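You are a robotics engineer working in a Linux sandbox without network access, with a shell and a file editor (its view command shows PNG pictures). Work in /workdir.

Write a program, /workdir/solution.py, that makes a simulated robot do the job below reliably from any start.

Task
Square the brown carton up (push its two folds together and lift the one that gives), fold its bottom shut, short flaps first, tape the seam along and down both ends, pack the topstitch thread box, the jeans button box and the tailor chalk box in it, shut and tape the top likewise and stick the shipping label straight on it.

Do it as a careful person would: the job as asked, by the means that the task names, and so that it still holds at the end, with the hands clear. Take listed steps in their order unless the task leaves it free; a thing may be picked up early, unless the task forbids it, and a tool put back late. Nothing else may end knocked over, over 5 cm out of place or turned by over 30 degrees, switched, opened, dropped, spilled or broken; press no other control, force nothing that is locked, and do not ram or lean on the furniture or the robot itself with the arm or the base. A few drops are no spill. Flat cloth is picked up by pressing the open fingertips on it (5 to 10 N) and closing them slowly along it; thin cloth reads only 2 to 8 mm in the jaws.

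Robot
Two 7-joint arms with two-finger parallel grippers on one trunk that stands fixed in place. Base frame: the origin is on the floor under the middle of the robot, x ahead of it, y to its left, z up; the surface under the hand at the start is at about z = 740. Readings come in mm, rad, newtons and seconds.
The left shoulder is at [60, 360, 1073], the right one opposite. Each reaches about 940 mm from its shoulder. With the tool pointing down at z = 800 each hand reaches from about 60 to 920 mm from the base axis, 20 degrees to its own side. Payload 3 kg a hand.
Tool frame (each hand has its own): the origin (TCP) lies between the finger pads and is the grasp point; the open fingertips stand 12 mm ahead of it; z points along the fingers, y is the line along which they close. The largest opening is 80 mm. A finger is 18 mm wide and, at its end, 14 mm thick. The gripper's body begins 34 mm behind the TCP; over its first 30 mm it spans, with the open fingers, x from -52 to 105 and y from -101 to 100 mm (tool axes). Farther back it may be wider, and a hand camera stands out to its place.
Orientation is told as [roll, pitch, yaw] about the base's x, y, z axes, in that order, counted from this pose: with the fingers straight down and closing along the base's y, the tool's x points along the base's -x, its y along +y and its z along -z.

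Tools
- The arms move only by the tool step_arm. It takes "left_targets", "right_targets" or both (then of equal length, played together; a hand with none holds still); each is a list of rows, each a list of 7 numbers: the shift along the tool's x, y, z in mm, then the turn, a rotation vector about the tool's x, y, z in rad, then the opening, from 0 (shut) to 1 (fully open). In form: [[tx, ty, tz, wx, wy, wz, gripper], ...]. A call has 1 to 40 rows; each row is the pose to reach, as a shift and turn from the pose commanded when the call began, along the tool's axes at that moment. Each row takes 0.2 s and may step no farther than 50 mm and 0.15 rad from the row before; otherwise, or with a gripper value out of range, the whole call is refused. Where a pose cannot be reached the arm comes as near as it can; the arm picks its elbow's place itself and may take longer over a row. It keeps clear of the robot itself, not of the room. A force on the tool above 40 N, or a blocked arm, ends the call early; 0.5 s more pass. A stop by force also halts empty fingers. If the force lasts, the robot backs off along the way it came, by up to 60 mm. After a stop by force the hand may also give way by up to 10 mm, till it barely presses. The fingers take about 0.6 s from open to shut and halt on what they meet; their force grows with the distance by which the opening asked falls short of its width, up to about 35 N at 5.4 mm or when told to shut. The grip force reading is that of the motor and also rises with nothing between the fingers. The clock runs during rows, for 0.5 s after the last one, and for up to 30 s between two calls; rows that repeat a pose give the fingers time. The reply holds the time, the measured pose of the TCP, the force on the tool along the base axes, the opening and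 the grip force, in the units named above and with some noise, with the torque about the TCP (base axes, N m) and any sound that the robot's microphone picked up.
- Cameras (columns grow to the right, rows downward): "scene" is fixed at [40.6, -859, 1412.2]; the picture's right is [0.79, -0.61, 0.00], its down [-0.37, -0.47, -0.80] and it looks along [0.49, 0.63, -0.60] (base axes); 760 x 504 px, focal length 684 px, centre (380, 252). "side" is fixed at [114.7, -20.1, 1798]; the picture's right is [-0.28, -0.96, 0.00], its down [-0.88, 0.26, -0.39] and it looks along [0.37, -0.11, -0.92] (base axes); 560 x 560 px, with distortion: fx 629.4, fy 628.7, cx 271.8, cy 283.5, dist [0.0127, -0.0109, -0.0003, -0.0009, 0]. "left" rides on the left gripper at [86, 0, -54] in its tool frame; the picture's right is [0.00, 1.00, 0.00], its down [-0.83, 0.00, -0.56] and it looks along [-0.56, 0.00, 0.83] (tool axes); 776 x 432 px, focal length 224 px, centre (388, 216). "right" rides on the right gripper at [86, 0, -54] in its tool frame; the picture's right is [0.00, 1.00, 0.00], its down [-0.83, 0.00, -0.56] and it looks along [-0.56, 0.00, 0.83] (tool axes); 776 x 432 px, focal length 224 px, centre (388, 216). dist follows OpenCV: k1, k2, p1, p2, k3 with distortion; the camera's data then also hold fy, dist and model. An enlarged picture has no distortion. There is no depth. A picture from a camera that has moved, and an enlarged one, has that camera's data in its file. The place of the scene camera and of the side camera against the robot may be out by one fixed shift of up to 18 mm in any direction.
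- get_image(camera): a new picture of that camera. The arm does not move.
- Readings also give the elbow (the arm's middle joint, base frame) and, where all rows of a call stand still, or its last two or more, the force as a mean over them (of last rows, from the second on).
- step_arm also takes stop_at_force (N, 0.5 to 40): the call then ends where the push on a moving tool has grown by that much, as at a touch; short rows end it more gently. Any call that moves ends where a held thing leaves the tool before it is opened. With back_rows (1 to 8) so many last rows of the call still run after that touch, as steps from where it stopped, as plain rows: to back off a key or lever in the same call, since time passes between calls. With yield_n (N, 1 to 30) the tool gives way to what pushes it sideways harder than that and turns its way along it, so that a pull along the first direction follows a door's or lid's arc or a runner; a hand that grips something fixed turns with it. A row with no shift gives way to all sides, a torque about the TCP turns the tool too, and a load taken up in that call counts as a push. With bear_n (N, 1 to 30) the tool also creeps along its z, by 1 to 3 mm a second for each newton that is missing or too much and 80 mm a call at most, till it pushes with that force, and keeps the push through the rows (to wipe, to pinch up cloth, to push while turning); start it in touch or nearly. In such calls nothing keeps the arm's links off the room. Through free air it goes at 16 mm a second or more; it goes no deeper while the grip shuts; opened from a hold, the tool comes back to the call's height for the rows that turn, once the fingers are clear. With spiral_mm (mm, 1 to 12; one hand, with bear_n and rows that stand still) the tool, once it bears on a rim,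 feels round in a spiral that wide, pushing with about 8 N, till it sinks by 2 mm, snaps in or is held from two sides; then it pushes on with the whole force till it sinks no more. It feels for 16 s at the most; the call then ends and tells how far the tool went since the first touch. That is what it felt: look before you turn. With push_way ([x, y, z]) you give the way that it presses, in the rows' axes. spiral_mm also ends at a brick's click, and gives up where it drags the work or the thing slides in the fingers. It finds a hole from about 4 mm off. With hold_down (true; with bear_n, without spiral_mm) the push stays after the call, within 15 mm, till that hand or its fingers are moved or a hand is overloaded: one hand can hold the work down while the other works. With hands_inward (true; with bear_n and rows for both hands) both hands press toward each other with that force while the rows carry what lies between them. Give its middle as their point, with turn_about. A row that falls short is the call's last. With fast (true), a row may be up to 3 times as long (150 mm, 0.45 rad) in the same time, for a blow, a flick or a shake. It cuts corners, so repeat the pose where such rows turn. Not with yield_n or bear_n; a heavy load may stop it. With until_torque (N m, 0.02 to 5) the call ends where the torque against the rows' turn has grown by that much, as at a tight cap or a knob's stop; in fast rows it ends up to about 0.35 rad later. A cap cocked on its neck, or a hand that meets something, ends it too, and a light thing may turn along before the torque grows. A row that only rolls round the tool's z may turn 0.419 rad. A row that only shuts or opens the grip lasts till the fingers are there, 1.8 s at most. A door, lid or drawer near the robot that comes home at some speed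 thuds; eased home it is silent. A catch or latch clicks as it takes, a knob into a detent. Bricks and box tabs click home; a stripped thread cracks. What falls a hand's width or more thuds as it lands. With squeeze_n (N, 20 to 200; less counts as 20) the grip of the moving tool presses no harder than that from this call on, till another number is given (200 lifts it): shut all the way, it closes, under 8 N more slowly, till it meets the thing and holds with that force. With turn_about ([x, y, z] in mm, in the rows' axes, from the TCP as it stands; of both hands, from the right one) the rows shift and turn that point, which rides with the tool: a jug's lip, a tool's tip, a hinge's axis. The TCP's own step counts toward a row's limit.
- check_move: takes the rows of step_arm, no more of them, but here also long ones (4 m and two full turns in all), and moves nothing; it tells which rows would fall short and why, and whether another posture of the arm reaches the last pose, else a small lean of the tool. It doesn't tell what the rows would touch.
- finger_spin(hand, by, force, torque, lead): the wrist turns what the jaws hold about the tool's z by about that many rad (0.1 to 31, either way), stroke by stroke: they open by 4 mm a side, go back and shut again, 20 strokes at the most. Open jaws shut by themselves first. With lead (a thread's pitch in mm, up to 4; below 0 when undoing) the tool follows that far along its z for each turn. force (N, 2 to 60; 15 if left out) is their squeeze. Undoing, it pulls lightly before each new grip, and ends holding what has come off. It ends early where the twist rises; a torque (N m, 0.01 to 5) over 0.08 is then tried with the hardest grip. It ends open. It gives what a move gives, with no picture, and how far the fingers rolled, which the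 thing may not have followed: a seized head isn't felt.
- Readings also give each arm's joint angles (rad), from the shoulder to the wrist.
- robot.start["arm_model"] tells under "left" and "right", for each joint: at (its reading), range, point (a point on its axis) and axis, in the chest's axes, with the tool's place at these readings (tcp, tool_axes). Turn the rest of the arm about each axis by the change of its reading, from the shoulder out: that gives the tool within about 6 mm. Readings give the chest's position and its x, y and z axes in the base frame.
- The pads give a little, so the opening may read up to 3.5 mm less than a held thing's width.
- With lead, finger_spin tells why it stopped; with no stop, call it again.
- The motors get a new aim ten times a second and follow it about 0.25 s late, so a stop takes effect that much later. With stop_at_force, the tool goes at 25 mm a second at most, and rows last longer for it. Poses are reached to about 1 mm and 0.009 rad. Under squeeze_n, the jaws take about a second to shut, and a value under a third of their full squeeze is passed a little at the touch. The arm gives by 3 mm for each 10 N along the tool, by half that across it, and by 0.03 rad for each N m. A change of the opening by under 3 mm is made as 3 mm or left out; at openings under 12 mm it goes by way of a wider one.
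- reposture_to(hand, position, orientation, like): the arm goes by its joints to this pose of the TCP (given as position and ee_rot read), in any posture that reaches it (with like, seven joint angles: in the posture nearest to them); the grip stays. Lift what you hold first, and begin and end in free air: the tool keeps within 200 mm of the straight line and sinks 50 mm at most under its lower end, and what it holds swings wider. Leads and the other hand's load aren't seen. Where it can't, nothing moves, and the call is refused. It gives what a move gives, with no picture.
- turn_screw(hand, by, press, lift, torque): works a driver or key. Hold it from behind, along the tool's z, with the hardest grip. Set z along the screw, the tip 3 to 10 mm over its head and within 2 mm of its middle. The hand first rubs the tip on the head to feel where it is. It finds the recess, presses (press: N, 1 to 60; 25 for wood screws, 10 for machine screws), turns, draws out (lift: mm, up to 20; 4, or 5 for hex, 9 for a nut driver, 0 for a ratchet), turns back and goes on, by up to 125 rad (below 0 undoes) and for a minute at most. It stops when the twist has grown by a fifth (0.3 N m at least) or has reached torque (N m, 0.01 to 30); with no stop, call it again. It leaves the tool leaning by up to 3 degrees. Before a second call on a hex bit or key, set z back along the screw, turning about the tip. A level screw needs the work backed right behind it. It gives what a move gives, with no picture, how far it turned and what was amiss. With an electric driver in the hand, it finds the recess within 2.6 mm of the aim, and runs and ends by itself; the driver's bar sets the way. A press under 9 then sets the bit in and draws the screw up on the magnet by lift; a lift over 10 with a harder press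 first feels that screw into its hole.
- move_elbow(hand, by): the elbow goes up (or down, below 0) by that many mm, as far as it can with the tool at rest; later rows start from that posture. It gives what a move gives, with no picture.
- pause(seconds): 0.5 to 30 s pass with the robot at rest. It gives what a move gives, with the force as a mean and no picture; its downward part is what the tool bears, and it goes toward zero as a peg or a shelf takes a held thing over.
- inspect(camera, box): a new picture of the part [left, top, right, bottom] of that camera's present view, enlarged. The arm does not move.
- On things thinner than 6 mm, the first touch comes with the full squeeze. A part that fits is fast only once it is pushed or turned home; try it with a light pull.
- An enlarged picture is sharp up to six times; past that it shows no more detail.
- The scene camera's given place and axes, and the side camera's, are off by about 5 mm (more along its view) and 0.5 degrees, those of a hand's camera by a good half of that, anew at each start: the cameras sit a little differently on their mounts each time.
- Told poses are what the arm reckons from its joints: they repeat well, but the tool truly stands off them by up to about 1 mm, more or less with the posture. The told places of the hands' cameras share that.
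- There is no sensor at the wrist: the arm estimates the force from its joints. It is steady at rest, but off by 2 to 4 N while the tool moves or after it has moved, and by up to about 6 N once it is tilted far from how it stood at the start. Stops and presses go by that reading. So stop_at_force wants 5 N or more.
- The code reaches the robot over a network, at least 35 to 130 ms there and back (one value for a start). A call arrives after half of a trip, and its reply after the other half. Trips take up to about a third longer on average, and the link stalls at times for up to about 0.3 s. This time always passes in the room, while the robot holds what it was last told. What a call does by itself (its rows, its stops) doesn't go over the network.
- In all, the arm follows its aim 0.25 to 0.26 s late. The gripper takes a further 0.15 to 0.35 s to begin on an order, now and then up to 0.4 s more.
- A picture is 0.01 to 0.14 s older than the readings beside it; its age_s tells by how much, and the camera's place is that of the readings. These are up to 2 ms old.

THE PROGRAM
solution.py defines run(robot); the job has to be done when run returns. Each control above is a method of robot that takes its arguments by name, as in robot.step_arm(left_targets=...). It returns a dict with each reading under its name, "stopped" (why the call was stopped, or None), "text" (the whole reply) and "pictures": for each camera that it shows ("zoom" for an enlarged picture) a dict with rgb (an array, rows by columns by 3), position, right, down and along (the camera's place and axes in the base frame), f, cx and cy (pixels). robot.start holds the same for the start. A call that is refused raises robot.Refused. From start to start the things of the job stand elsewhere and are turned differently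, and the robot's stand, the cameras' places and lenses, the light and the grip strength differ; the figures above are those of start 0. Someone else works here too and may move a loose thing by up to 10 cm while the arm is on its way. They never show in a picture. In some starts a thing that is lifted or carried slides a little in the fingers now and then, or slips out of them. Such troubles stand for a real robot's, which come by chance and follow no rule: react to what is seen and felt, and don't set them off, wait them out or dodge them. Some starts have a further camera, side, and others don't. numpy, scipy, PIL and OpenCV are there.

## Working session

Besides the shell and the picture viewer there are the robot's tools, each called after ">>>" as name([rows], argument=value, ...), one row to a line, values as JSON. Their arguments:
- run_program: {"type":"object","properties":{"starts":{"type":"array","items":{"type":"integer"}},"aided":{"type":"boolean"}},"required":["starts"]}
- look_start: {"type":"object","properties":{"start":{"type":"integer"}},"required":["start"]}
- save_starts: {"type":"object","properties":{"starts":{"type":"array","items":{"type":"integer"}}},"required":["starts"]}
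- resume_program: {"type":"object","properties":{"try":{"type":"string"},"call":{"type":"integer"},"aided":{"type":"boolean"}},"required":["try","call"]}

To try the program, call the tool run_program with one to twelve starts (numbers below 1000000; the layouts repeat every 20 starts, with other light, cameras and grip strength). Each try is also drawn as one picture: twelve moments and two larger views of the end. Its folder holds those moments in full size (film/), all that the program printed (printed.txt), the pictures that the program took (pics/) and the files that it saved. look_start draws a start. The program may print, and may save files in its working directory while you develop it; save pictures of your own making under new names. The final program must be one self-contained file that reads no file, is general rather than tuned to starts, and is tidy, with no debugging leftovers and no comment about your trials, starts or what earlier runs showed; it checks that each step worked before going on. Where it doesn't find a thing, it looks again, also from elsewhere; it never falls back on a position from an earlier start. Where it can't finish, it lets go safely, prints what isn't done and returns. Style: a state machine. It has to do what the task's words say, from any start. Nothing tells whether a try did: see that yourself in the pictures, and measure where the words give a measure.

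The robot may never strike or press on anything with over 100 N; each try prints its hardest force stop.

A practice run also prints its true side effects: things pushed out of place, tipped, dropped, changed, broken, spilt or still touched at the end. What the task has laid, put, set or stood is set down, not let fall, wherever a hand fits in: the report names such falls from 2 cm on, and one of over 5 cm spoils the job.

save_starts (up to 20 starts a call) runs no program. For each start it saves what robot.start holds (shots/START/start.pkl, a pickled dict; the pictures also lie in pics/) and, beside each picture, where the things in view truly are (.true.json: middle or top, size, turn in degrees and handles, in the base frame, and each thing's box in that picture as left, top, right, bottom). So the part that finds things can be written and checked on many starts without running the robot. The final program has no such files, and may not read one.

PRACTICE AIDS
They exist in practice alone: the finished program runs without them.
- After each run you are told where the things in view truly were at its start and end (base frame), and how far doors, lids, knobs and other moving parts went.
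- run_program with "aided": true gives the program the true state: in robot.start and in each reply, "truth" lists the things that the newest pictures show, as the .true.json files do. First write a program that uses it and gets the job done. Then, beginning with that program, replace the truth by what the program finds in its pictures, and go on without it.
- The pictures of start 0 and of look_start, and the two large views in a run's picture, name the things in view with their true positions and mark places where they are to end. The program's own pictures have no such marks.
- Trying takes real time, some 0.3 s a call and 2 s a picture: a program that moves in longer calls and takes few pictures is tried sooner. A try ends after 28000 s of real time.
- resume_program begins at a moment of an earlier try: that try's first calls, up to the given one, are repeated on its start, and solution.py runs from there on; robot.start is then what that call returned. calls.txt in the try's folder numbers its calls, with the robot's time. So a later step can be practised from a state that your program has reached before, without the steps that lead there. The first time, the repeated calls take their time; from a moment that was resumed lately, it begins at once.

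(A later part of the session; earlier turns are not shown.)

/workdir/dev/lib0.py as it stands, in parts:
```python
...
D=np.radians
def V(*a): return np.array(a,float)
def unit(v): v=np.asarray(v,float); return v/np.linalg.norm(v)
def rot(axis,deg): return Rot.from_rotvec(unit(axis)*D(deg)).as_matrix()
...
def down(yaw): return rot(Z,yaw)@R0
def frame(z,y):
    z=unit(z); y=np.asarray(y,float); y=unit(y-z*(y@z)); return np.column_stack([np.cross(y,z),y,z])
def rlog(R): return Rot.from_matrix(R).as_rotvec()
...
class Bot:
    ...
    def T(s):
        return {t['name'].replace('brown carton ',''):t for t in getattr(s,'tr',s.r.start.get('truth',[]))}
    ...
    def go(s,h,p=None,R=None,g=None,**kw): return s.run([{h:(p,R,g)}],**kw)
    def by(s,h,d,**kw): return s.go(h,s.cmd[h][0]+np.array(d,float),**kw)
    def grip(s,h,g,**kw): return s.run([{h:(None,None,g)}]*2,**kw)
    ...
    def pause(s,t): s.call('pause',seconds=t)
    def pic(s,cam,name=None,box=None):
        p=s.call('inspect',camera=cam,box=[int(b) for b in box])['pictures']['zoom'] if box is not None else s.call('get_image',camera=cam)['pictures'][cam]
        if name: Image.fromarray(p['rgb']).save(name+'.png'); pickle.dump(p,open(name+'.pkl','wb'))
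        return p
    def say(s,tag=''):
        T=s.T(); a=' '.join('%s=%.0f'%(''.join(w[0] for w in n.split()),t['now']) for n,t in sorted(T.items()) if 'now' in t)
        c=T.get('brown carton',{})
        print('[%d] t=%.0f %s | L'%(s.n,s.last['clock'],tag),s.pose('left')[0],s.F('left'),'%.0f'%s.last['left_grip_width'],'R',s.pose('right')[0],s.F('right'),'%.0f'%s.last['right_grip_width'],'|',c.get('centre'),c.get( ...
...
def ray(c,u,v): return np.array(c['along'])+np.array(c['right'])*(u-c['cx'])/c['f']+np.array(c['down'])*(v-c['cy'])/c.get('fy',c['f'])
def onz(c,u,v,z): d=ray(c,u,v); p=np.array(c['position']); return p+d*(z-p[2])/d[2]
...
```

>>> run_program(starts=[7], aided=true)

```text
start 7: the program ran to its end; ended at 28 s after 23 calls; force stops 0; side effects: none; picture: runs/003_start7/film.png
truly, at the start (base frame, mm): brown carton middle [485.0, -200.0, 742.0], turned -90.0 degrees; topstitch thread box middle [515.0, 164.0, 757.0], turned 78.0 degrees; brown carton inside top [440.0, -200.0, 818.0], turned -90.0 degrees; jeans button box middle [348.0, -5.0, 755.0], turned -48.0 degrees; tailor chalk box middle [327.0, 236.0, 752.0], turned 91.0 degrees; shipping label middle [595.0, 80.0, 815.0], turned -90.0 degrees; label feeder middle [621.0, 80.0, 777.0], turned -90.0 degrees; brown carton back top flap middle [574.0, -350.0, 751.0], turned to 0.0 degrees (shut 90.0, open 0.0); brown carton front top flap middle [574.0, -200.0, 742.0], turned to 0.0 degrees (shut 90.0, open 0.0); brown carton left top flap middle [570.0, -165.0, 748.0], turned to 0.0 degrees (shut 90.0, open 0.0); brown carton back wall middle [485.0, -350.0, 751.0], turned to 178.0 degrees (shut 90.0, open 0.0); carton leaflet middle [814.0, -250.0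, 873.0], turned -90.0 degrees; brown carton right top flap middle [570.0, -385.0, 744.0], turned to -0.0 degrees (shut 90.0, open 0.0); brown carton left wall middle [485.0, -165.0, 748.0], turned to 2.0 degrees (shut 90.0, open 0.0); brown carton right wall middle [485.0, -385.0, 744.0], turned to 2.0 degrees (shut 90.0, open 0.0); brown carton back bottom flap middle [396.0, -350.0, 751.0], turned to 0.0 degrees (shut 90.0, open 0.0)
truly, at the end (base frame, mm): brown carton middle [485.0, -200.0, 742.0], turned -90.0 degrees; topstitch thread box middle [515.0, 164.0, 757.0], turned 78.0 degrees; brown carton inside top [440.0, -200.0, 818.0], turned -90.0 degrees; jeans button box middle [348.0, -5.0, 755.0], turned -48.0 degrees; tailor chalk box middle [327.0, 236.0, 752.0], turned 91.0 degrees; shipping label middle [595.0, 80.0, 815.0], turned -90.0 degrees; red tape gun middle [469.0, -571.0, 769.0], turned 10.0 degrees; label feeder middle [621.0, 80.0, 777.0], turned -90.0 degrees; brown carton right bottom flap middle [400.0, -385.0, 744.0], turned to -0.0 degrees (shut 90.0, open 0.0); brown carton right wall middle [485.0, -385.0, 744.0], turned to 2.0 degrees (shut 90.0, open 0.0); brown carton right top flap middle [570.0, -385.0, 744.0], turned to -0.0 degrees (shut 90.0, open 0.0); brown carton back bottom flap middle [396.0, -350.0, 751.0], turned to 0.0 degrees (shut 90.0, open 0.0); brown carton back wall middle [485.0, -350.0, 751.0], turned to 178.0 degrees (shut 90.0, open 0.0); brown carton back top flap middle [574.0, -350.0, 751.0], turned to 0.0 degrees (shut 90.0, open 0.0); brown carton left top flap middle [570.0, -165.0, 748.0], turned to 0.0 degrees (shut 90.0, open 0.0); brown carton left wall middle [485.0, -165.0, 748.0], turned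 to 2.0 degrees (shut 90.0, open 0.0)
truly, parts that move: brown carton back top flap turns from 90 (shut) to 0 (open) degrees: 0 at the start, 0 to 0 on the way, 0 at the end; brown carton front top flap turns from 90 (shut) to 0 (open) degrees: 0 at the start, 0 to 0 on the way, 0 at the end; brown carton left top flap turns from 90 (shut) to 0 (open) degrees: 0 at the start, 0 to 0 on the way, 0 at the end; brown carton back wall turns from 90 (shut) to 0 (open) degrees: 178 at the start, 178 to 178 on the way, 178 at the end; brown carton right top flap turns from 90 (shut) to 0 (open) degrees: -0 at the start, -0 to -0 on the way, -0 at the end; brown carton left wall turns from 90 (shut) to 0 (open) degrees: 2 at the start, 2 to 2 on the way, 2 at the end; brown carton right wall turns from 90 (shut) to 0 (open) degrees: 2 at the start, 2 to 2 on the way, 2 at the end; brown carton back bottom flap turns from 90 (shut) to 0 (open) degrees: 0 at the start, 0 to 0 on the way, 0 at the end
{'name': 'red tape gun', 'centre': [469.0, -571.0, 769.0], 'size': [307.0, 125.0, 58.0], 'yaw': 10.0, 'tilt': 0, 'foot_top_z': [740.0, 798.0], 'handles': [[380.0, -604.0, 769.0]]}
['brown carton', 'topstitch thread box', 'inside', 'jeans button box', 'tailor chalk box', 'shipping label', 'red tape gun', 'label feeder', 'right top flap', 'right wall', 'back top flap', 'back wall', 'right bottom flap', 'back bottom flap', 'left top flap', 'left wall']
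[6] t=7 v0 | L [ 631.3  129.7 1016.1] [-0.5  2.4 -2.7] 80 R [ 476.2 -611.7 1006. ] [ 0.5  2.1 -1.6] 80 | [485.0, -200.0, 742.0] -90.0 0 bbf=0 btf=0 bw=178 ltf=0 lw=2 rbf=-0 rtf=-0 rw=2
[10] t=10 v1 | L [ 631.   129.8 1016.1] [-0.2  1.6 -0.3] 80 R [ 589.2 -591.5  936.5] [ 1.1  1.1 -1. ] 80 | [485.0, -200.0, 742.0] -90.0 0 bbf=0 btf=0 bw=178 ltf=0 rbf=-0 rtf=-0 rw=2
[14] t=16 v2 | L [ 631.2  129.8 1016.1] [ 1.7  1.9 -0.9] 80 R [ 599.7 -654.8  892.5] [-0.1  1.2  0.1] 80 | [485.0, -200.0, 742.0] -90.0 0 bbf=0 btf=0 bw=178 ltf=0 lw=2 rbf=-0 rtf=-0 rw=2
[18] t=22 v3 | L [ 631.   129.7 1016.2] [ 0.3 -1.1  0.3] 80 R [ 567.4 -470.3  909. ] [0.  0.7 0.2] 80 | [485.0, -200.0, 742.0] -90.0 0 bbf=0 btf=0 bw=178 ftf=0 rbf=-0 rtf=-0 rw=2
[22] t=28 v4 | L [ 631.1  129.9 1016.1] [-0.2  2.4 -1.1] 80 R [ 430.1 -692.   898.2] [0.  1.5 0. ] 80 | [485.0, -200.0, 742.0] -90.0 0 bbf=0 btf=0 bw=178 ltf=0 lw=2 rbf=-0 rtf=-0 rw=2
v5 it found no way there; nothing moved
23.227049827575684
```

```bash
cd /workdir; dev/mont 'v?'
```

```text
/workdir/runs/003_start7 5
```

View /workdir/v/a.png

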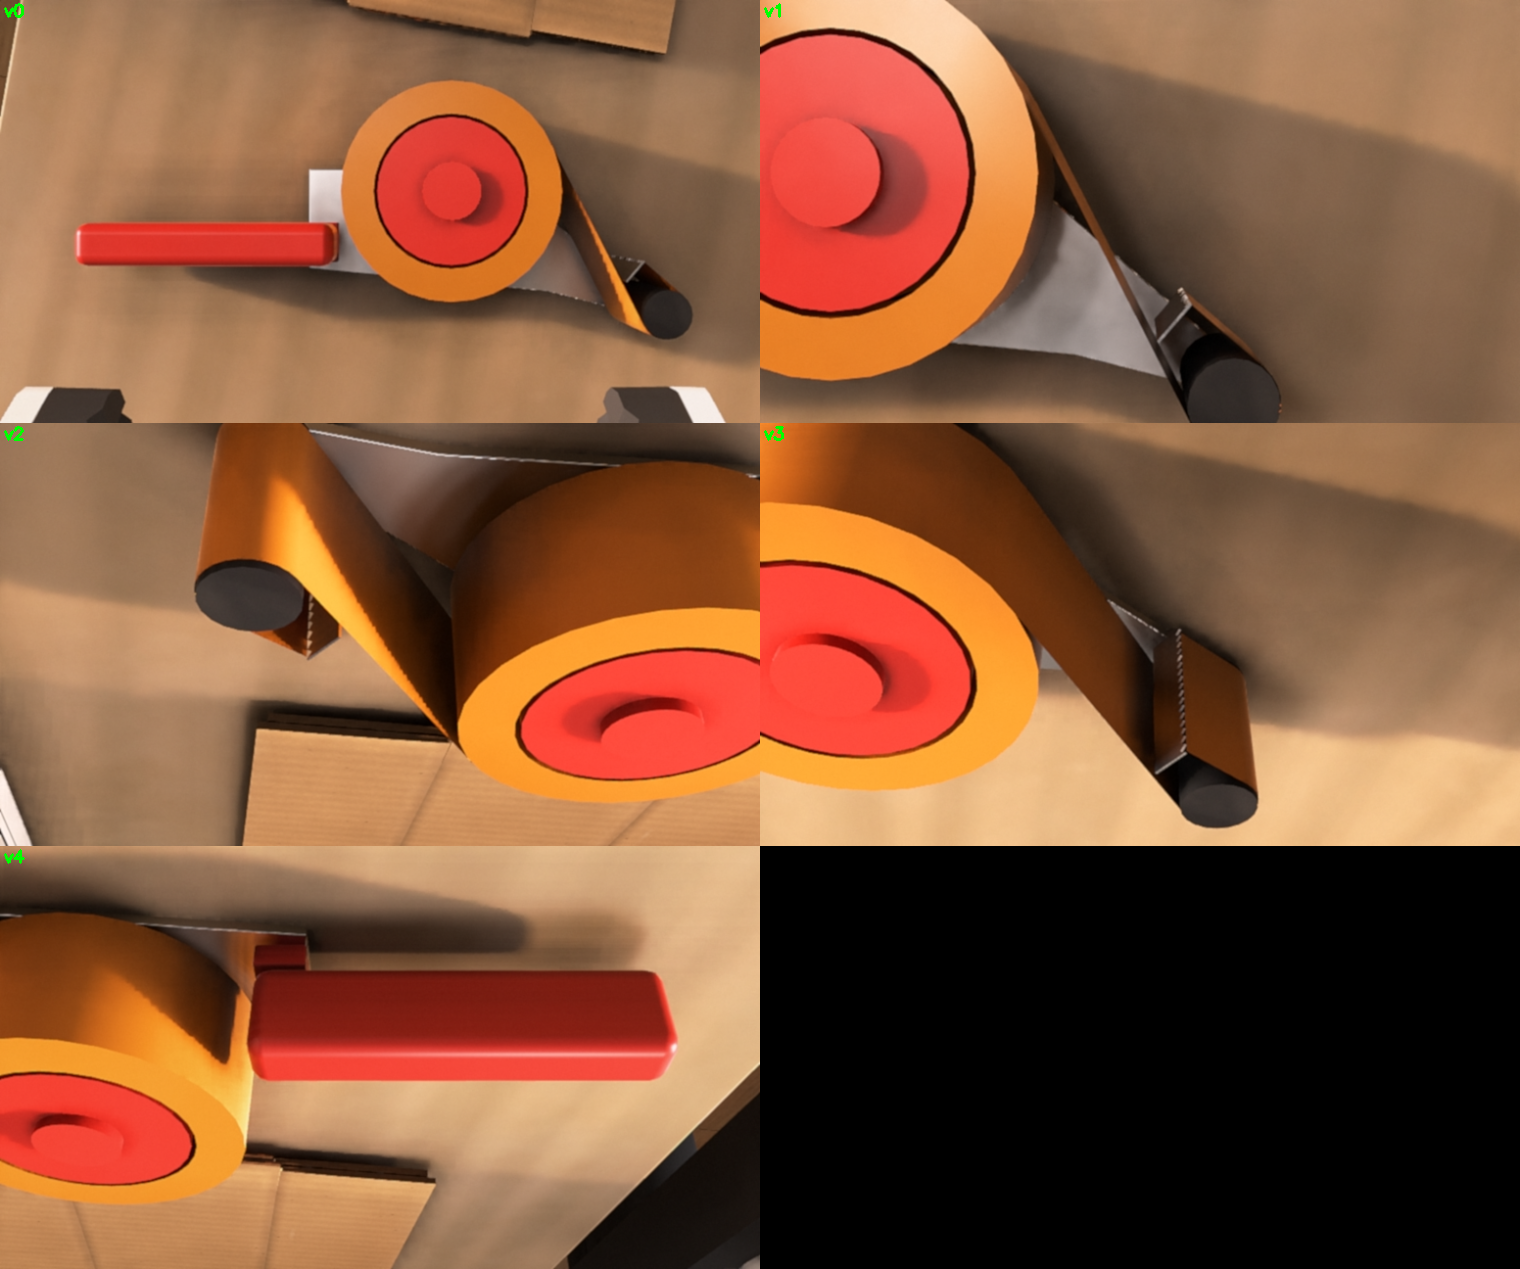

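```bash
cd /workdir; cat > dev/e2.py <<'E'
def run(robot):
    b=Bot(robot); t0=time.time()
    A=V(485,-90,740); B=V(485,-310,743); u=-Y
    b.run([{'left':(A-u*25+Z*120,down(-90),0.6),'right':(B+u*175+Z*120,down(90),0.6)}])
    b.pic('scene','s0'); b.say()
    b.run([{'left':(A-u*20+Z*25,),'right':(B+u*172+Z*22,)}],v=30)
    b.pause(0.6); b.say()
    b.by('left',-Z*20,stop_at_force=6,v=2); b.say('table L')
    b.by('left',Z*2)
    b.by('right',-Z*20,stop_at_force=6,v=2); b.say('table R')
    b.by('right',Z*2)
    b.by('left',u*9); b.pause(0.6); b.say()
    b.by('right',-u*25,stop_at_force=6,v=2); b.pause(0.6); b.say('push'); b.pic('scene','s1')
    p0=b.cmd['right'][0]
    for th in (6,12,20,30,45,60):
        b.go('right',p0+u*(150*np.cos(D(th))-150)+Z*150*(np.sin(D(th))-np.sin(D(2))),v=5); b.pause(0.6); b.say(str(th))
    b.pic('scene','s2')
    b.by('right',u*30,v=5); b.pause(1); b.say('rel'); b.by('right',u*60,v=5); b.pause(2); b.say('rel')
    b.pic('scene','s3')
    print(time.time()-t0)
E
dev/mk e2.py
```

```text
(no output)
```

>>> run_program(starts=[7], aided=true)

```text
start 7: the program ran to its end; ended at 47 s after 31 calls; force stops 0; side effects: none; picture: runs/004_start7/film.png
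truly, at the start (base frame, mm): brown carton middle [485.0, -200.0, 742.0], turned -90.0 degrees; topstitch thread box middle [515.0, 164.0, 757.0], turned 78.0 degrees; brown carton inside top [440.0, -200.0, 818.0], turned -90.0 degrees; jeans button box middle [348.0, -5.0, 755.0], turned -48.0 degrees; tailor chalk box middle [327.0, 236.0, 752.0], turned 91.0 degrees; shipping label middle [595.0, 80.0, 815.0], turned -90.0 degrees; label feeder middle [621.0, 80.0, 777.0], turned -90.0 degrees; brown carton back top flap middle [574.0, -350.0, 751.0], turned to 0.0 degrees (shut 90.0, open 0.0); brown carton front top flap middle [574.0, -200.0, 742.0], turned to 0.0 degrees (shut 90.0, open 0.0); brown carton left top flap middle [570.0, -165.0, 748.0], turned to 0.0 degrees (shut 90.0, open 0.0); brown carton back wall middle [485.0, -350.0, 751.0], turned to 178.0 degrees (shut 90.0, open 0.0); carton leaflet middle [814.0, -250.0, 873.0], turned -90.0 degrees; brown carton right top flap middle [570.0, -385.0, 744.0], turned to -0.0 degrees (shut 90.0, open 0.0); brown carton left wall middle [485.0, -165.0, 748.0], turned to 2.0 degrees (shut 90.0, open 0.0); brown carton right wall middle [485.0, -385.0, 744.0], turned to 2.0 degrees (shut 90.0, open 0.0); brown carton back bottom flap middle [396.0, -350.0, 751.0], turned to 0.0 degrees (shut 90.0, open 0.0)
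truly, at the end (base frame, mm): brown carton middle [486.0, -198.0, 742.0], turned -90.0 degrees; topstitch thread box middle [515.0, 164.0, 757.0], turned 78.0 degrees; brown carton inside top [441.0, -198.0, 818.0], turned -90.0 degrees; jeans button box middle [348.0, -5.0, 755.0], turned -48.0 degrees; tailor chalk box middle [327.0, 236.0, 752.0], turned 91.0 degrees; shipping label middle [595.0, 80.0, 815.0], turned -90.0 degrees; brown carton left wall middle [486.0, -162.0, 748.0], turned to 2.0 degrees (shut 90.0, open 0.0); brown carton left bottom flap middle [401.0, -163.0, 748.0], turned to 0.1 degrees (shut 90.0, open 0.0); brown carton left top flap middle [571.0, -162.0, 748.0], turned to 0.1 degrees (shut 90.0, open 0.0); red tape gun middle [469.0, -571.0, 769.0], turned 10.0 degrees; brown carton front bottom flap middle [397.0, -198.0, 742.0], turned to 0.2 degrees (shut 90.0, open 0.0); brown carton front top flap middle [575.0, -197.0, 742.0], turned to 0.1 degrees (shut 90.0, open 0.0); brown carton right wall middle [486.0, -383.0, 744.0], turned to 2.0 degrees (shut 90.0, open 0.0); brown carton back wall middle [486.0, -348.0, 751.0], turned to 178.0 degrees (shut 90.0, open 0.0); brown carton right bottom flap middle [401.0, -383.0, 744.0], turned to -0.0 degrees (shut 90.0, open 0.0); brown carton right top flap middle [571.0, -382.0, 744.0], turned to -0.0 degrees (shut 90.0, open 0.0)
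truly, parts that move: brown carton back top flap turns from 90 (shut) to 0 (open) degrees: 0 at the start, 0 to 0.2 on the way, 0.2 at the end; brown carton front top flap turns from 90 (shut) to 0 (open) degrees: 0 at the start, 0 to 0.1 on the way, 0.1 at the end; brown carton left top flap turns from 90 (shut) to 0 (open) degrees: 0 at the start, 0 to 0.1 on the way, 0.1 at the end; brown carton back wall turns from 90 (shut) to 0 (open) degrees: 178 at the start, 178 to 178 on the way, 178 at the end; brown carton right top flap turns from 90 (shut) to 0 (open) degrees: -0 at the start, -0 to -0 on the way, -0 at the end; brown carton left wall turns from 90 (shut) to 0 (open) degrees: 2 at the start, 2 to 2 on the way, 2 at the end; brown carton right wall turns from 90 (shut) to 0 (open) degrees: 2 at the start, 2 to 2 on the way, 2 at the end; brown carton back bottom flap turns from 90 (shut) to 0 (open) degrees: 0 at the start, 0 to 0.2 on the way, 0.2 at the end
tf=0 lbf=0 ltf=0 lw=2 rbf=-0 rw=2
  [7] stopped: stopped in row 9 (right hand): the force on the tool changed by as much as was asked; the commanded pose now lies on the row's line, as far along as the tool got
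[7] t=12 table R | L [485.  -70.4 754.6] [-0.5  1.8  0.9] 48 R [ 484.7 -481.8  752.6] [0.5 0.  0.3] 48 | [485.0, -200.0, 742.0] -90.0 0 btf=0 bw=178 fbf=0 ftf=0 lbf=0 ltf=0 lw=2 rbf=-0 rw=2
[10] t=15  | L [484.5 -79.5 754.2] [ 0.1  0.5 -0.7] 48 R [ 485.  -482.   754.1] [ 0.8  0.4 -0.8] 48 | [485.0, -200.0, 742.0] -90.0 0 btf=0 bw=178 fbf=0 ftf=0 lbf=0 ltf=0 lw=2 rbf=-0 rw=2
  [11] stopped: stopped in row 11 (right hand): the force on the tool changed by as much as was asked; the commanded pose now lies on the row's line, as far along as the tool got
[12] t=19 push | L [484.7 -78.1 753.8] [-0.5  2.   0.9] 48 R [ 485.  -465.8  754.3] [ 0.4 -1.1 -0.7] 48 | [485.0, -197.0, 742.0] -90.0 0 bbf=0 btf=0 bw=178 fbf=0 lbf=0 ltf=0 lw=2 rbf=-0 rw=2
[15] t=22 6 | L [484.8 -77.9 753.8] [-0.3  3.2  1. ] 48 R [ 484.9 -465.1  764.5] [-0.6 -0.8 -1.4] 48 | [485.0, -197.0, 743.0] -90.0 1 bbf=0 btf=0 bw=178 fbf=0 ftf=0 lbf=0 ltf=0 lw=2 rbf=-0
[17] t=25 12 | L [485. -77. 754.] [-1.1  4.9  2.3] 48 R [ 484.6 -463.6  780.4] [ 0.  -4.4 -0.3] 48 | [485.0, -196.0, 747.0] -90.0 3 bbf=0 btf=0 bw=178 fbf=0 ftf=0 lbf=0 ltf=0 lw=2 rbf=-0
[19] t=28 20 | L [484.8 -78.  753.9] [-0.2  1.4  0.3] 48 R [ 484.8 -456.8  799.5] [-0.5 -0.8 -1. ] 48 | [486.0, -198.0, 742.0] -90.0 0 bbf=0 btf=0 bw=178 fbf=0 ftf=0 lbf=0 ltf=0 lw=2 rbf=-0
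[21] t=31 30 | L [484.8 -78.  753.9] [-0.2  1.4  0.3] 48 R [ 485.  -445.8  824. ] [ 0.1 -0.6 -1.4] 48 | [486.0, -198.0, 742.0] -90.0 0 bbf=0 btf=0 bw=178 fbf=0 ftf=0 lbf=0 ltf=0 lw=2 rbf=-0
[23] t=34 45 | L [484.8 -78.  753.9] [-0.2  1.4  0.3] 48 R [ 484.9 -421.6  854.8] [-0.2 -1.2 -0.4] 48 | [486.0, -198.0, 742.0] -90.0 0 bbf=0 btf=0 bw=178 fbf=0 ftf=0 lbf=0 ltf=0 lw=2 rbf=-0
[25] t=38 60 | L [484.9 -78.  753.9] [-0.2  1.4  0.3] 48 R [ 485.6 -390.6  878.9] [-0.6 -0.9 -0.7] 48 | [486.0, -198.0, 742.0] -90.0 0 bbf=0 btf=0 bw=178 fbf=0 ftf=0 lbf=0 ltf=0 lw=2 rbf=-0
[28] t=41 rel | L [484.9 -78.  753.9] [-0.2  1.3  0.2] 48 R [ 484.7 -420.9  878.5] [ 1.2  0.5 -1.8] 48 | [486.0, -198.0, 742.0] -90.0 0 bbf=0 bw=178 fbf=0 ftf=0 lbf=0 ltf=0 lw=2 rbf=-0 rtf=-0 rw=2
[30] t=47 rel | L [484.9 -78.  753.9] [-0.1  1.3  0.2] 48 R [ 484.3 -480.7  879. ] [ 0.4  1.3 -0.6] 48 | [486.0, -198.0, 742.0] -90.0 0 bw=178 fbf=0 ftf=0 lbf=0 ltf=0 lw=2 rbf=-0 rtf=-0 rw=2
34.38632798194885
```

```bash
cd /workdir; dev/mont 's?'
```

```text
/workdir/runs/004_start7 4
```

View /workdir/v/a.png

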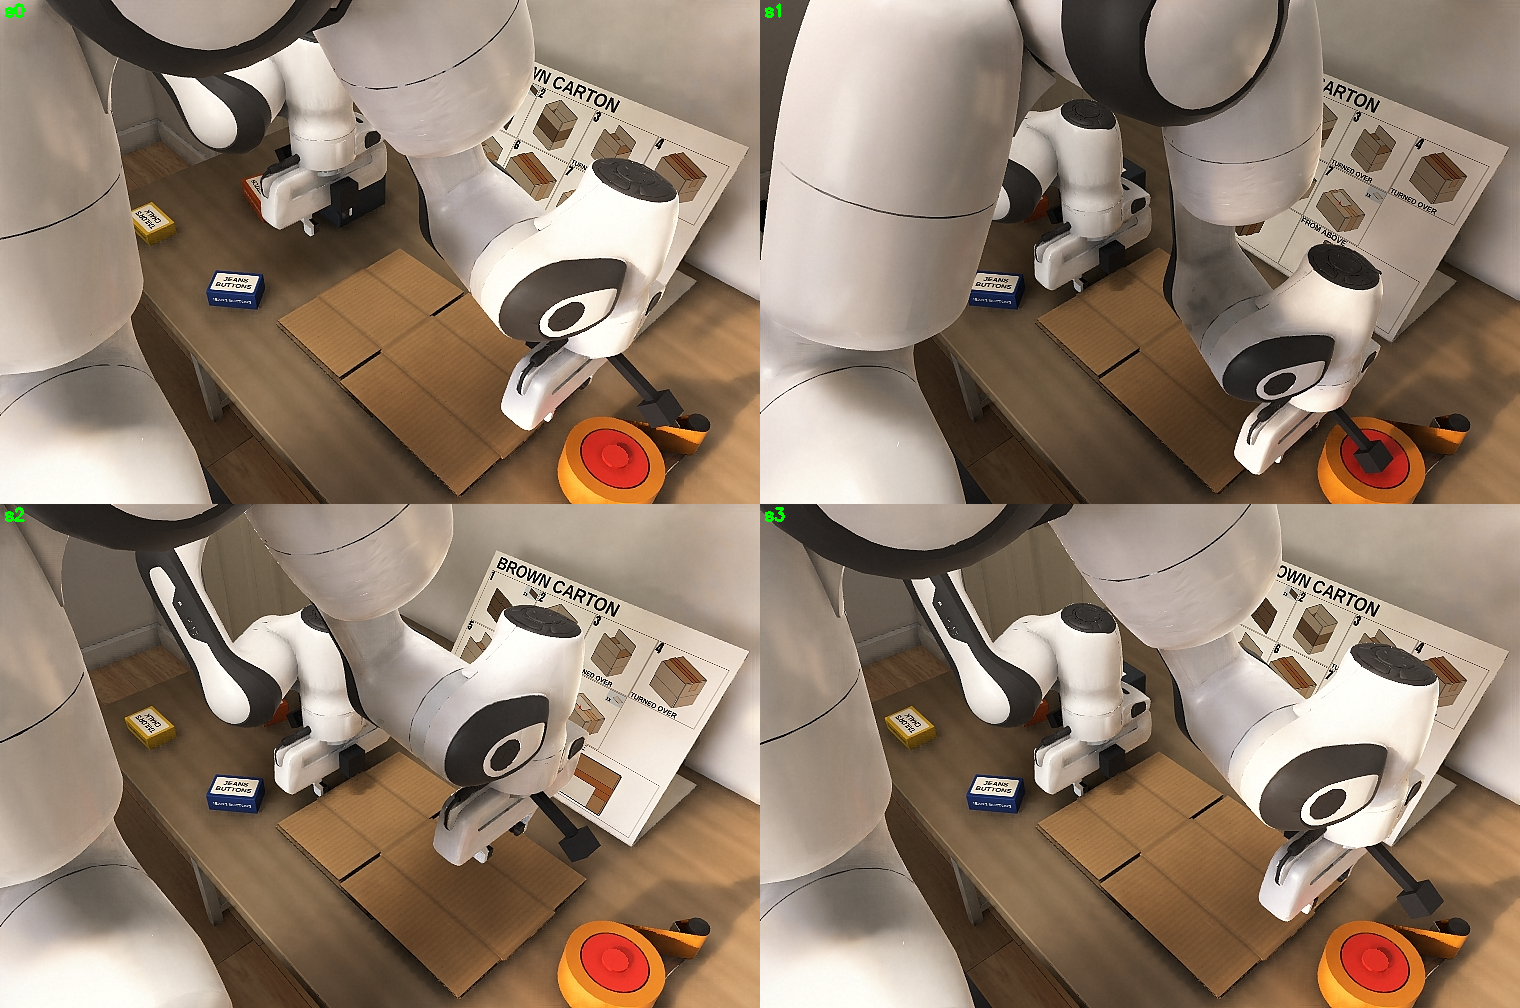

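```bash
cd /workdir; cat > dev/e3.py <<'E'
def run(robot):
    b=Bot(robot); t0=time.time()
    u=-Y
    b.by('right',Z*6-u*1,v=3); b.pause(0.6); b.say()
    for i in range(9):
        b.by('right',-u*1+Z*1.0); b.pause(0.6); b.say(str(i))
        if b.T().get('left wall',{}).get('now',0)>5: break
    b.pic('scene','s0'); b.pic('left','s1'); b.pic('right','s2')
    print(time.time()-t0)
E
dev/mk e3.py
```

```text
(no output)
```

>>> resume_program(try="004_start7", call=12, aided=true)

```text
start 7: the program ran to its end; ended at 39 s after 21 calls; force stops 0; side effects: kit carton is still touched; kit carton right is still touched; kit carton back is still touched; kit carton left is still touched; picture: runs/005_start7/film.png
truly, at the start (base frame, mm): brown carton middle [485.0, -200.0, 742.0], turned -90.0 degrees; topstitch thread box middle [515.0, 164.0, 757.0], turned 78.0 degrees; brown carton inside top [440.0, -200.0, 818.0], turned -90.0 degrees; jeans button box middle [348.0, -5.0, 755.0], turned -48.0 degrees; tailor chalk box middle [327.0, 236.0, 752.0], turned 91.0 degrees; shipping label middle [595.0, 80.0, 815.0], turned -90.0 degrees; label feeder middle [621.0, 80.0, 777.0], turned -90.0 degrees; brown carton back top flap middle [574.0, -350.0, 751.0], turned to 0.0 degrees (shut 90.0, open 0.0); brown carton front top flap middle [574.0, -200.0, 742.0], turned to 0.0 degrees (shut 90.0, open 0.0); brown carton left top flap middle [570.0, -165.0, 748.0], turned to 0.0 degrees (shut 90.0, open 0.0); brown carton back wall middle [485.0, -350.0, 751.0], turned to 178.0 degrees (shut 90.0, open 0.0); carton leaflet middle [814.0, -250.0, 873.0], turned -90.0 degrees; brown carton right top flap middle [570.0, -385.0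, 744.0], turned to -0.0 degrees (shut 90.0, open 0.0); brown carton left wall middle [485.0, -165.0, 748.0], turned to 2.0 degrees (shut 90.0, open 0.0); brown carton right wall middle [485.0, -385.0, 744.0], turned to 2.0 degrees (shut 90.0, open 0.0); brown carton back bottom flap middle [396.0, -350.0, 751.0], turned to 0.0 degrees (shut 90.0, open 0.0)
truly, at the end (base frame, mm): brown carton middle [486.0, -192.0, 742.0], turned -90.0 degrees; topstitch thread box middle [515.0, 164.0, 757.0], turned 78.0 degrees; brown carton inside top [441.0, -192.0, 818.0], turned -90.0 degrees; jeans button box middle [348.0, -5.0, 755.0], turned -48.0 degrees; tailor chalk box middle [327.0, 236.0, 752.0], turned 91.0 degrees; shipping label middle [595.0, 80.0, 815.0], turned -90.0 degrees; brown carton left wall middle [486.0, -157.0, 753.0], turned to 5.6 degrees (shut 90.0, open 0.0); brown carton right wall middle [485.0, -377.0, 749.0], turned to 5.6 degrees (shut 90.0, open 0.0); red tape gun middle [469.0, -571.0, 769.0], turned 10.0 degrees; brown carton left bottom flap middle [401.0, -157.0, 753.0], turned to 0.0 degrees (shut 90.0, open 0.0); brown carton back wall middle [485.0, -342.0, 760.0], turned to 174.4 degrees (shut 90.0, open 0.0); brown carton left top flap middle [571.0, -157.0, 753.0], turned to 0.0 degrees (shut 90.0, open 0.0); brown carton right bottom flap middle [400.0, -377.0, 749.0], turned to -0.0 degrees (shut 90.0, open 0.0); brown carton right top flap middle [570.0, -377.0, 749.0], turned to -0.0 degrees (shut 90.0, open 0.0); brown carton back bottom flap middle [396.0, -341.0, 760.0], turned to 0.0 degrees (shut 90.0, open 0.0); brown carton front bottom flap middle [397.0, -192.0, 742.0], turned to 0.0 degrees (shut 90.0, open 0.0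)
truly, parts that move: brown carton back top flap turns from 90 (shut) to 0 (open) degrees: 0 at the start, 0 to 0 on the way, 0 at the end; brown carton front top flap turns from 90 (shut) to 0 (open) degrees: 0 at the start, 0 to 0 on the way, 0 at the end; brown carton left top flap turns from 90 (shut) to 0 (open) degrees: 0 at the start, 0 to 0 on the way, 0 at the end; brown carton back wall turns from 90 (shut) to 0 (open) degrees: 178 at the start, 174.4 to 178 on the way, 174.4 at the end; brown carton right top flap turns from 90 (shut) to 0 (open) degrees: -0 at the start, -0 to -0 on the way, -0 at the end; brown carton left wall turns from 90 (shut) to 0 (open) degrees: 2 at the start, 2 to 5.6 on the way, 5.6 at the end; brown carton right wall turns from 90 (shut) to 0 (open) degrees: 2 at the start, 2 to 5.6 on the way, 5.6 at the end; brown carton back bottom flap turns from 90 (shut) to 0 (open) degrees: 0 at the start, 0 to 0 on the way, 0 at the end
[2] t=22  | L [484.8 -77.6 753.9] [-1.4  4.6  2.1] 48 R [ 485.  -465.   760.7] [-0.1 -2.9 -1.1] 48 | [485.0, -196.0, 742.0] -90.0 0 bbf=0 bw=178 fbf=0 lbf=0 ltf=0 lw=2 rbf=-0 rtf=-0 rw=2
[4] t=24 0 | L [485.1 -77.3 753.9] [-1.4  6.1  2.2] 48 R [ 485.  -464.6  761.6] [ 0.1 -4.3 -1. ] 48 | [485.0, -196.0, 742.0] -90.0 0 bbf=0 bw=178 fbf=0 lbf=0 ltf=0 lw=2 rbf=-0 rtf=-0 rw=2
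[6] t=26 1 | L [485.2 -77.  753.9] [-1.4  7.   2.5] 48 R [ 484.8 -464.1  762.4] [ 0.3 -5.3 -1. ] 48 | [485.0, -195.0, 743.0] -90.0 0 bbf=0 bw=178 fbf=0 lbf=0 ltf=0 lw=2 rbf=-0 rtf=-0 rw=2
[8] t=28 2 | L [485.3 -76.4 753.9] [-1.5  7.9  2.2] 48 R [ 485.2 -463.6  763.6] [ 0.6 -6.1 -1. ] 48 | [486.0, -195.0, 743.0] -90.0 1 bbf=0 bw=178 fbf=0 lbf=0 ltf=0 lw=2 rbf=-0 rtf=-0 rw=2
[10] t=30 3 | L [485.3 -75.5 753.8] [-1.4  9.3  2.6] 48 R [ 485.2 -462.9  764.7] [ 0.6 -7.6 -1.2] 48 | [486.0, -194.0, 743.0] -90.0 1 bbf=0 bw=178 fbf=0 lbf=0 ltf=0 lw=2 rbf=-0 rtf=-0 rw=2
[12] t=32 4 | L [485.4 -75.2 753.8] [-1.5 10.2  2.9] 48 R [ 484.8 -462.5  765.1] [ 0.8 -8.7 -1.1] 48 | [485.0, -194.0, 743.0] -90.0 1 bbf=0 bw=178 fbf=0 lbf=0 ltf=0 lw=2 rbf=-0 rtf=-0 rw=2
[14] t=34 5 | L [485.6 -75.  753.8] [-1.6 11.1  3.2] 48 R [ 485.2 -462.1  766.5] [  0.5 -10.5  -0.9] 48 | [486.0, -193.0, 744.0] -90.0 1 bbf=0 bw=178 fbf=0 lbf=0 ltf=0 lw=2 rbf=-0 rtf=-0 rw=2
[16] t=36 6 | L [485.8 -74.5 753.9] [-1.8 12.1  3.8] 48 R [ 484.6 -461.4  767.5] [  0.7 -11.8  -0.3] 48 | [486.0, -193.0, 744.0] -90.0 1 bbf=0 bw=178 fbf=0 lbf=0 ltf=0 lw=2 rbf=-0 rtf=-0 rw=2
[18] t=38 7 | L [485.8 -74.  753.9] [-2.5 13.2  4. ] 48 R [ 484.8 -460.2  768.8] [  1.  -13.5  -0.3] 48 | [486.0, -192.0, 742.0] -90.0 0 bbf=0 bw=174 fbf=0 lbf=0 ltf=0 lw=6 rbf=-0 rtf=-0 rw=6
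30.791083812713623
```

```bash
cd /workdir; cat > dev/e3.py <<'E'
def run(robot):
    b=Bot(robot); t0=time.time()
    u=-Y
    b.say()
    b.cmd['left']=(V(485,-79,753.8),down(-90)); b.cmd['right']=(V(485,-455.5,768.8),down(90))
    B=V(485,-302,743)
    for th in (10,15,22,30,40,50,60):
        b.go('right',B+u*(150*np.cos(D(th))+5.5)+Z*(150*np.sin(D(th))+max(0,11-th*0.6)),v=5); b.pause(0.6); b.say(str(th))
    b.pic('scene','s0')
    b.by('right',u*10,v=5); b.pause(1); b.say('rel'); b.by('right',u*60,v=5); b.pause(2); b.say('rel')
    b.pause(20); b.say('rel')
    b.pic('scene','s3')
    print(time.time()-t0)
E
dev/mk e3.py; cat runs/005*/calls.txt | tail -12
```

```text
22 30.0 s pause
23 30.9 s step_arm
24 32.1 s pause
25 32.9 s step_arm
26 34.1 s pause
27 35.0 s step_arm
28 36.2 s pause
29 37.0 s step_arm
30 38.2 s pause
31 38.4 s get_image
32 38.8 s get_image
33 39.1 s get_image
```

>>> resume_program(try="005_start7", call=30, aided=true)

```text
start 7: the program ran to its end; ended at 87 s after 21 calls; force stops 0; side effects: none; picture: runs/006_start7/film.png
truly, at the start (base frame, mm): brown carton middle [485.0, -200.0, 742.0], turned -90.0 degrees; topstitch thread box middle [515.0, 164.0, 757.0], turned 78.0 degrees; brown carton inside top [440.0, -200.0, 818.0], turned -90.0 degrees; jeans button box middle [348.0, -5.0, 755.0], turned -48.0 degrees; tailor chalk box middle [327.0, 236.0, 752.0], turned 91.0 degrees; shipping label middle [595.0, 80.0, 815.0], turned -90.0 degrees; label feeder middle [621.0, 80.0, 777.0], turned -90.0 degrees; brown carton back top flap middle [574.0, -350.0, 751.0], turned to 0.0 degrees (shut 90.0, open 0.0); brown carton front top flap middle [574.0, -200.0, 742.0], turned to 0.0 degrees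 (shut 90.0, open 0.0); brown carton left top flap middle [570.0, -165.0, 748.0], turned to 0.0 degrees (shut 90.0, open 0.0); brown carton back wall middle [485.0, -350.0, 751.0], turned to 178.0 degrees (shut 90.0, open 0.0); carton leaflet middle [814.0, -250.0, 873.0], turned -90.0 degrees; brown carton right top flap middle [570.0, -385.0, 744.0], turned to -0.0 degrees (shut 90.0, open 0.0); brown carton left wall middle [485.0, -165.0, 748.0], turned to 2.0 degrees (shut 90.0, open 0.0); brown carton right wall middle [485.0, -385.0, 744.0], turned to 2.0 degrees (shut 90.0, open 0.0); brown carton back bottom flap middle [396.0, -350.0, 751.0], turned to 0.0 degrees (shut 90.0, open 0.0)
truly, at the end (base frame, mm): brown carton middle [485.0, -199.0, 742.0], turned -90.0 degrees; topstitch thread box middle [515.0, 164.0, 757.0], turned 78.0 degrees; brown carton inside top [441.0, -199.0, 818.0], turned -90.0 degrees; jeans button box middle [348.0, -5.0, 755.0], turned -48.0 degrees; tailor chalk box middle [327.0, 236.0, 752.0], turned 91.0 degrees; shipping label middle [595.0, 80.0, 815.0], turned -90.0 degrees; brown carton left wall middle [485.0, -159.0, 769.0], turned to 18.0 degrees (shut 90.0, open 0.0); brown carton left bottom flap middle [400.0, -160.0, 769.0], turned to 0.0 degrees (shut 90.0, open 0.0); brown carton left top flap middle [570.0, -159.0, 769.0], turned to 0.0 degrees (shut 90.0, open 0.0); brown carton right wall middle [486.0, -381.0, 765.0], turned to 18.0 degrees (shut 90.0, open 0.0); brown carton back wall middle [486.0, -341.0, 792.0], turned to 162.0 degrees (shut 90.0, open 0.0); brown carton front bottom flap middle [397.0, -199.0, 742.0], turned to 0.0 degrees (shut 90.0, open 0.0); brown carton front top flap middle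 [574.0, -199.0, 742.0], turned to 0.0 degrees (shut 90.0, open 0.0); red tape gun middle [469.0, -571.0, 769.0], turned 10.0 degrees; brown carton right bottom flap middle [401.0, -381.0, 765.0], turned to -0.0 degrees (shut 90.0, open 0.0); brown carton right top flap middle [571.0, -380.0, 765.0], turned to -0.0 degrees (shut 90.0, open 0.0)
truly, parts that move: brown carton back top flap turns from 90 (shut) to 0 (open) degrees: 0 at the start, 0 to 0 on the way, 0 at the end; brown carton front top flap turns from 90 (shut) to 0 (open) degrees: 0 at the start, 0 to 0 on the way, 0 at the end; brown carton left top flap turns from 90 (shut) to 0 (open) degrees: 0 at the start, 0 to 0 on the way, 0 at the end; brown carton back wall turns from 90 (shut) to 0 (open) degrees: 178 at the start, 123.7 to 178 on the way, 162 at the end; brown carton right top flap turns from 90 (shut) to 0 (open) degrees: -0 at the start, -0 to -0 on the way, -0 at the end; brown carton left wall turns from 90 (shut) to 0 (open) degrees: 2 at the start, 2 to 56.4 on the way, 18 at the end; brown carton right wall turns from 90 (shut) to 0 (open) degrees: 2 at the start, 2 to 56.3 on the way, 18 at the end; brown carton back bottom flap turns from 90 (shut) to 0 (open) degrees: 0 at the start, 0 to 0 on the way, 0 at the end
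[0] t=38  | L [485.5 -73.8 753.9] [-2.5 13.2  4. ] 48 R [ 484.9 -460.7  768.6] [  1.  -13.5  -0.3] 48 | [486.0, -192.0, 742.0] -90.0 0 bbf=0 btf=0 bw=174 fbf=0 ftf=0 lbf=0 ltf=0 lw=6 rbf=-0
[2] t=40 10 | L [485.5 -73.8 753.8] [-2.4 13.1  3.9] 48 R [ 485.1 -459.9  773.5] [  1.5 -12.3  -1.6] 48 | [486.0, -192.0, 742.0] -90.0 0 bbf=0 btf=0 bw=173 fbf=0 ftf=0 lbf=0 ltf=0 lw=7 rbf=-0
[4] t=43 15 | L [485.6 -73.4 753.8] [-2.4 14.   4.1] 48 R [ 485.4 -457.7  784.1] [  1.7 -13.9  -0.4] 48 | [486.0, -192.0, 742.0] -90.0 0 bbf=0 btf=0 bw=169 fbf=0 ftf=0 lbf=0 ltf=0 lw=11 rbf=-0
[6] t=46 22 | L [485.9 -72.4 754. ] [-2.3 16.2  5.1] 48 R [ 485.3 -453.2  800.4] [ -0.4 -16.1   1.5] 48 | [486.0, -191.0, 742.0] -90.0 0 bbf=0 btf=0 bw=162 fbf=0 ftf=0 lbf=0 ltf=0 lw=18 rbf=-0
[8] t=48 30 | L [486.1 -71.9 753.6] [-2.3 17.3  5.2] 48 R [ 485.8 -444.6  820.8] [ -1.2 -18.6   4.9] 48 | [486.0, -191.0, 742.0] -90.0 0 bbf=0 btf=0 bw=154 fbf=0 ftf=0 lbf=0 ltf=0 lw=26 rbf=-0
[10] t=52 40 | L [486.  -70.9 753.5] [-2.4 18.8  5.2] 48 R [ 486.3 -430.6  844. ] [ -1.2 -20.4  10.3] 48 | [486.0, -191.0, 742.0] -90.0 0 bbf=0 btf=0 bw=144 fbf=0 ftf=0 lbf=0 ltf=0 lw=36 rbf=-0
[12] t=54 50 | L [485.8 -70.5 753. ] [-2.4 19.8  4.8] 48 R [ 486.7 -411.4  865.5] [ -2.  -19.5  17. ] 48 | [486.0, -191.0, 742.0] -90.0 0 bbf=0 btf=0 bw=133 fbf=0 ftf=0 lbf=0 ltf=0 lw=47 rbf=-0
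  [13] right off by 13 mm 0.01 rad ["right joints allow a turn about the tool's z of: [3.665, -1.92]"]
[14] t=58 60 | L [486.5 -67.8 753.8] [-3.7 31.3  3.6] 48 R [ 486.7 -392.4  880.2] [ -2.  -29.   15.9] 48 | [487.0, -190.0, 742.0] -90.0 0 bbf=0 btf=0 bw=124 fbf=0 ftf=0 lbf=0 ltf=0 lw=56 rbf=-0
[17] t=61 rel | L [487.  -69.8 753.4] [-0.8 23.9  3.7] 48 R [ 486.6 -399.1  876. ] [  0.5 -17.7   7.9] 48 | [487.0, -191.0, 742.0] -90.0 0 bbf=0 btf=0 bw=126 fbf=0 ftf=0 lbf=0 ltf=0 lw=54 rbf=-0 rw=54
[19] t=66 rel | L [485.  -78.  753.9] [ 1.1  1.9 -1. ] 48 R [ 485.7 -453.4  872.5] [ 0.1  0.8 -0.5] 48 | [485.0, -199.0, 742.0] -90.0 0 bbf=0 bw=162 fbf=0 ftf=0 lbf=0 ltf=0 lw=18 rbf=-0 rw=18
[20] t=87 rel | L [485.  -78.  753.9] [ 1.   1.9 -1. ] 48 R [ 485.8 -453.4  872.5] [ 0.1  0.8 -0.5] 48 | [485.0, -199.0, 742.0] -90.0 0 bbf=0 bw=162 fbf=0 ftf=0 lbf=0 ltf=0 lw=18 rbf=-0 rw=18
50.72836446762085
```

```bash
cd /workdir; cat > /tmp/m.py <<'E'
exec(open('dev/lib0.py').read())
d='runs/003_start7/'
P={k:pickle.load(open(d+k+'.pkl','rb')) for k in ['v0','v1','v2','v3','v4']}
c=V(469,-571,740); Rg=rot(Z,10)
s=776/760
def tri(obs):
    A=np.zeros((3,3));b=np.zeros(3)
    for k,(u,v) in obs.items():
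        r=unit(ray(P[k],u*s,v*s)); M=np.eye(3)-np.outer(r,r); A+=M; b+=M@np.array(P[k]['position'])
    p=np.linalg.solve(A,b); return Rg.T@(p-c)
print('roller top',tri({'v0':(666,314),'v1':(473,403),'v2':(248,596-423),'v3':(459,805-423)}))
print('blade top',tri({'v0':(643,263),'v1':(424,291),'v2':(310,657-423),'v3':(424,753-423)}))
print('blade root',tri({'v0':(626,280),'v1':(396,321),'v3':(397,772-423)}))
print('knob',tri({'v0':(451,191),'v1':(66,171),'v2':(654,735-423),'v3':(68,680-423)}))
for n,(u,v,z) in dict(h0=(76,244,46),h1=(338,243,46),ht=(200,222,44),hb=(200,266,44),r0=(341,191,54),r1=(562,191,54),r2=(451,80,54),r3=(451,302,54),hub0=(377,191,54),hub1=(527,191,54),ro0=(641,314,54),ro1=(692,314,54),p0=(309,170,2),p1=(309,267,2)).items():
    print(n,Rg.T@(onz(P['v0'],u*s,v*s,740+z)-c))
print('handle end top',tri({'v0':(80,226),'v4':(665,1076-846)}),tri({'v0':(80,262),'v4':(672,1045-846)}))
E
python3 /tmp/m.py
```

```text
roller top [139.9 -49.3  52.2]
blade top [128.1 -22.8  51.9]
blade root [118.5 -30.   54.2]
knob [35.7 11.  55.3]
h0 [-151.3  -15.5   46. ]
h1 [-21.6 -14.9  46. ]
ht [-90.5  -4.6  44. ]
hb [-90.5 -26.5  44. ]
r0 [-19.6  10.5  54. ]
r1 [86.6 10.6 54. ]
r2 [33.2 63.9 54. ]
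r3 [ 33.4 -42.9  54. ]
hub0 [-2.3 10.5 54. ]
hub1 [69.8 10.6 54. ]
ro0 [124.7 -48.5  54. ]
ro1 [149.1 -48.5  54. ]
p0 [-41.1  24.1   2. ]
p1 [-41.1 -30.6   2. ]
handle end top [-150.8   -6.6   40.2] [-148.7  -24.5   41.5]
```

```bash
cd /workdir; cat >> dev/lib0.py <<'E'
# ---- kinematics
class Kin:
    def __init__(s,start,h):
        m=start['arm_model'][h]; s.at=np.array(m['at']); s.ax=np.array([unit(a) for a in m['axis']]); c=np.array(start['chest position'])
        s.pt=np.array(m['point'])+c; s.tcp=np.array(m['tcp'])+c; s.R=Rot.from_matrix(np.array(m['tool_axes']).T).as_matrix(); s.lo,s.hi=np.array(m['range']).T
        s.K=[np.array([[0,-a[2],a[1]],[a[2],0,-a[0]],[-a[1],a[0],0]]) for a in s.ax]; s.K2=[k@k for k in s.K]
    def fk(s,q):
        R=np.eye(3); t=np.zeros(3); A=[];P=[]
        for i in range(7):
            A.append(R@s.ax[i]); P.append(R@s.pt[i]+t); d=q[i]-s.at[i]
            Ri=np.eye(3)+np.sin(d)*s.K[i]+(1-np.cos(d))*s.K2[i]; t=t+R@(s.pt[i]-Ri@s.pt[i]); R=R@Ri
        return R@s.tcp+t,R@s.R,np.array(A),np.array(P)
    def margin(s,q): return np.minimum(q-s.lo,s.hi-q)
    def ik(s,p,R,q,n=60,null=0.3):
        q=np.array(q,float)
        for it in range(n):
            pc,Rc,A,P=s.fk(q); e=np.r_[(p-pc)/300,rlog(R@Rc.T)]
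            J=np.vstack([np.cross(A,pc-P).T/300,A.T]); Ji=J.T@np.linalg.inv(J@J.T+1e-3*np.eye(6))
            g=np.exp(-(q-s.lo)/0.3)-np.exp(-(s.hi-q)/0.3)
            dq=Ji@e+(null if it<n-5 else 0)*(np.eye(7)-Ji@J)@g
            q=np.clip(q+dq*min(1,0.4/(np.abs(dq).max()+1e-9)),s.lo,s.hi)
            if np.abs(dq).max()<2e-3 and np.linalg.norm(e)<2e-3: break
        return q,np.linalg.norm(e)<6e-3
    def all(s,p,R,n=20):
        rg=np.random.default_rng(0); out=[]
        for i in range(n):
            q,ok=s.ik(p,R,rg.uniform(s.lo,s.hi)*0.6+0.4*s.at,100)
            if ok and all(np.abs(q-o).max()>0.4 for o in out): out.append(q)
        return sorted(out,key=lambda q:-s.margin(q).min())
E
cat > dev/e4.py <<'E'
def gun_pose(roller,axis,lean,ga=-48):
    "tool pose; axis = tool z; lean>0: handle leans toward travel direction"
    zg=-unit(axis); a0=-Z; n0=np.cross(zg,a0); t=-n0
    a=-(Z*np.cos(D(lean))+t*np.sin(D(lean))); n=np.cross(zg,a)
    return roller+a*(ga-139)+n*(33.5),frame(axis,n)
def run(robot):
    b=Bot(robot); t0=time.time()
    c=V(469,-571,769); a=rot(Z,10)@X; n=np.cross(Z,a); g=c-48*a-15.5*n
    def gs(t):
        G=b.T().get('red tape gun',{}); b.say(t); print('    ',G.get('centre'),G.get('yaw'),G.get('tilt'),G.get('handles'),b.last['right_ft_torque'],b.last['right_gripper_force'],b.last['right_joint angles'])
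    b.run([{'right':(g+Z*100,down(10),0.55)},{'right':(g,)}]); gs('at')
    b.grip('right',0); gs('shut')
    b.by('right',Z*40,v=8); b.pause(1); gs('lift'); b.pic('scene','s0')
    b.by('right',Z*200,v=25); b.pause(1); gs('lift')
    k=Kin(robot.start,'right')
    p,R=gun_pose(V(480,-600,830),X,30)
    for q in k.all(p,R): print(np.round(q,2).tolist(),k.margin(q).min(),k.fk(q)[3][3])
    b.go('right',p,R,v=25,w=0.08); b.pause(1); gs('up'); b.pic('scene','s1')
    print(time.time()-t0)
E
dev/mk e4.py
```

```text
(no output)
```

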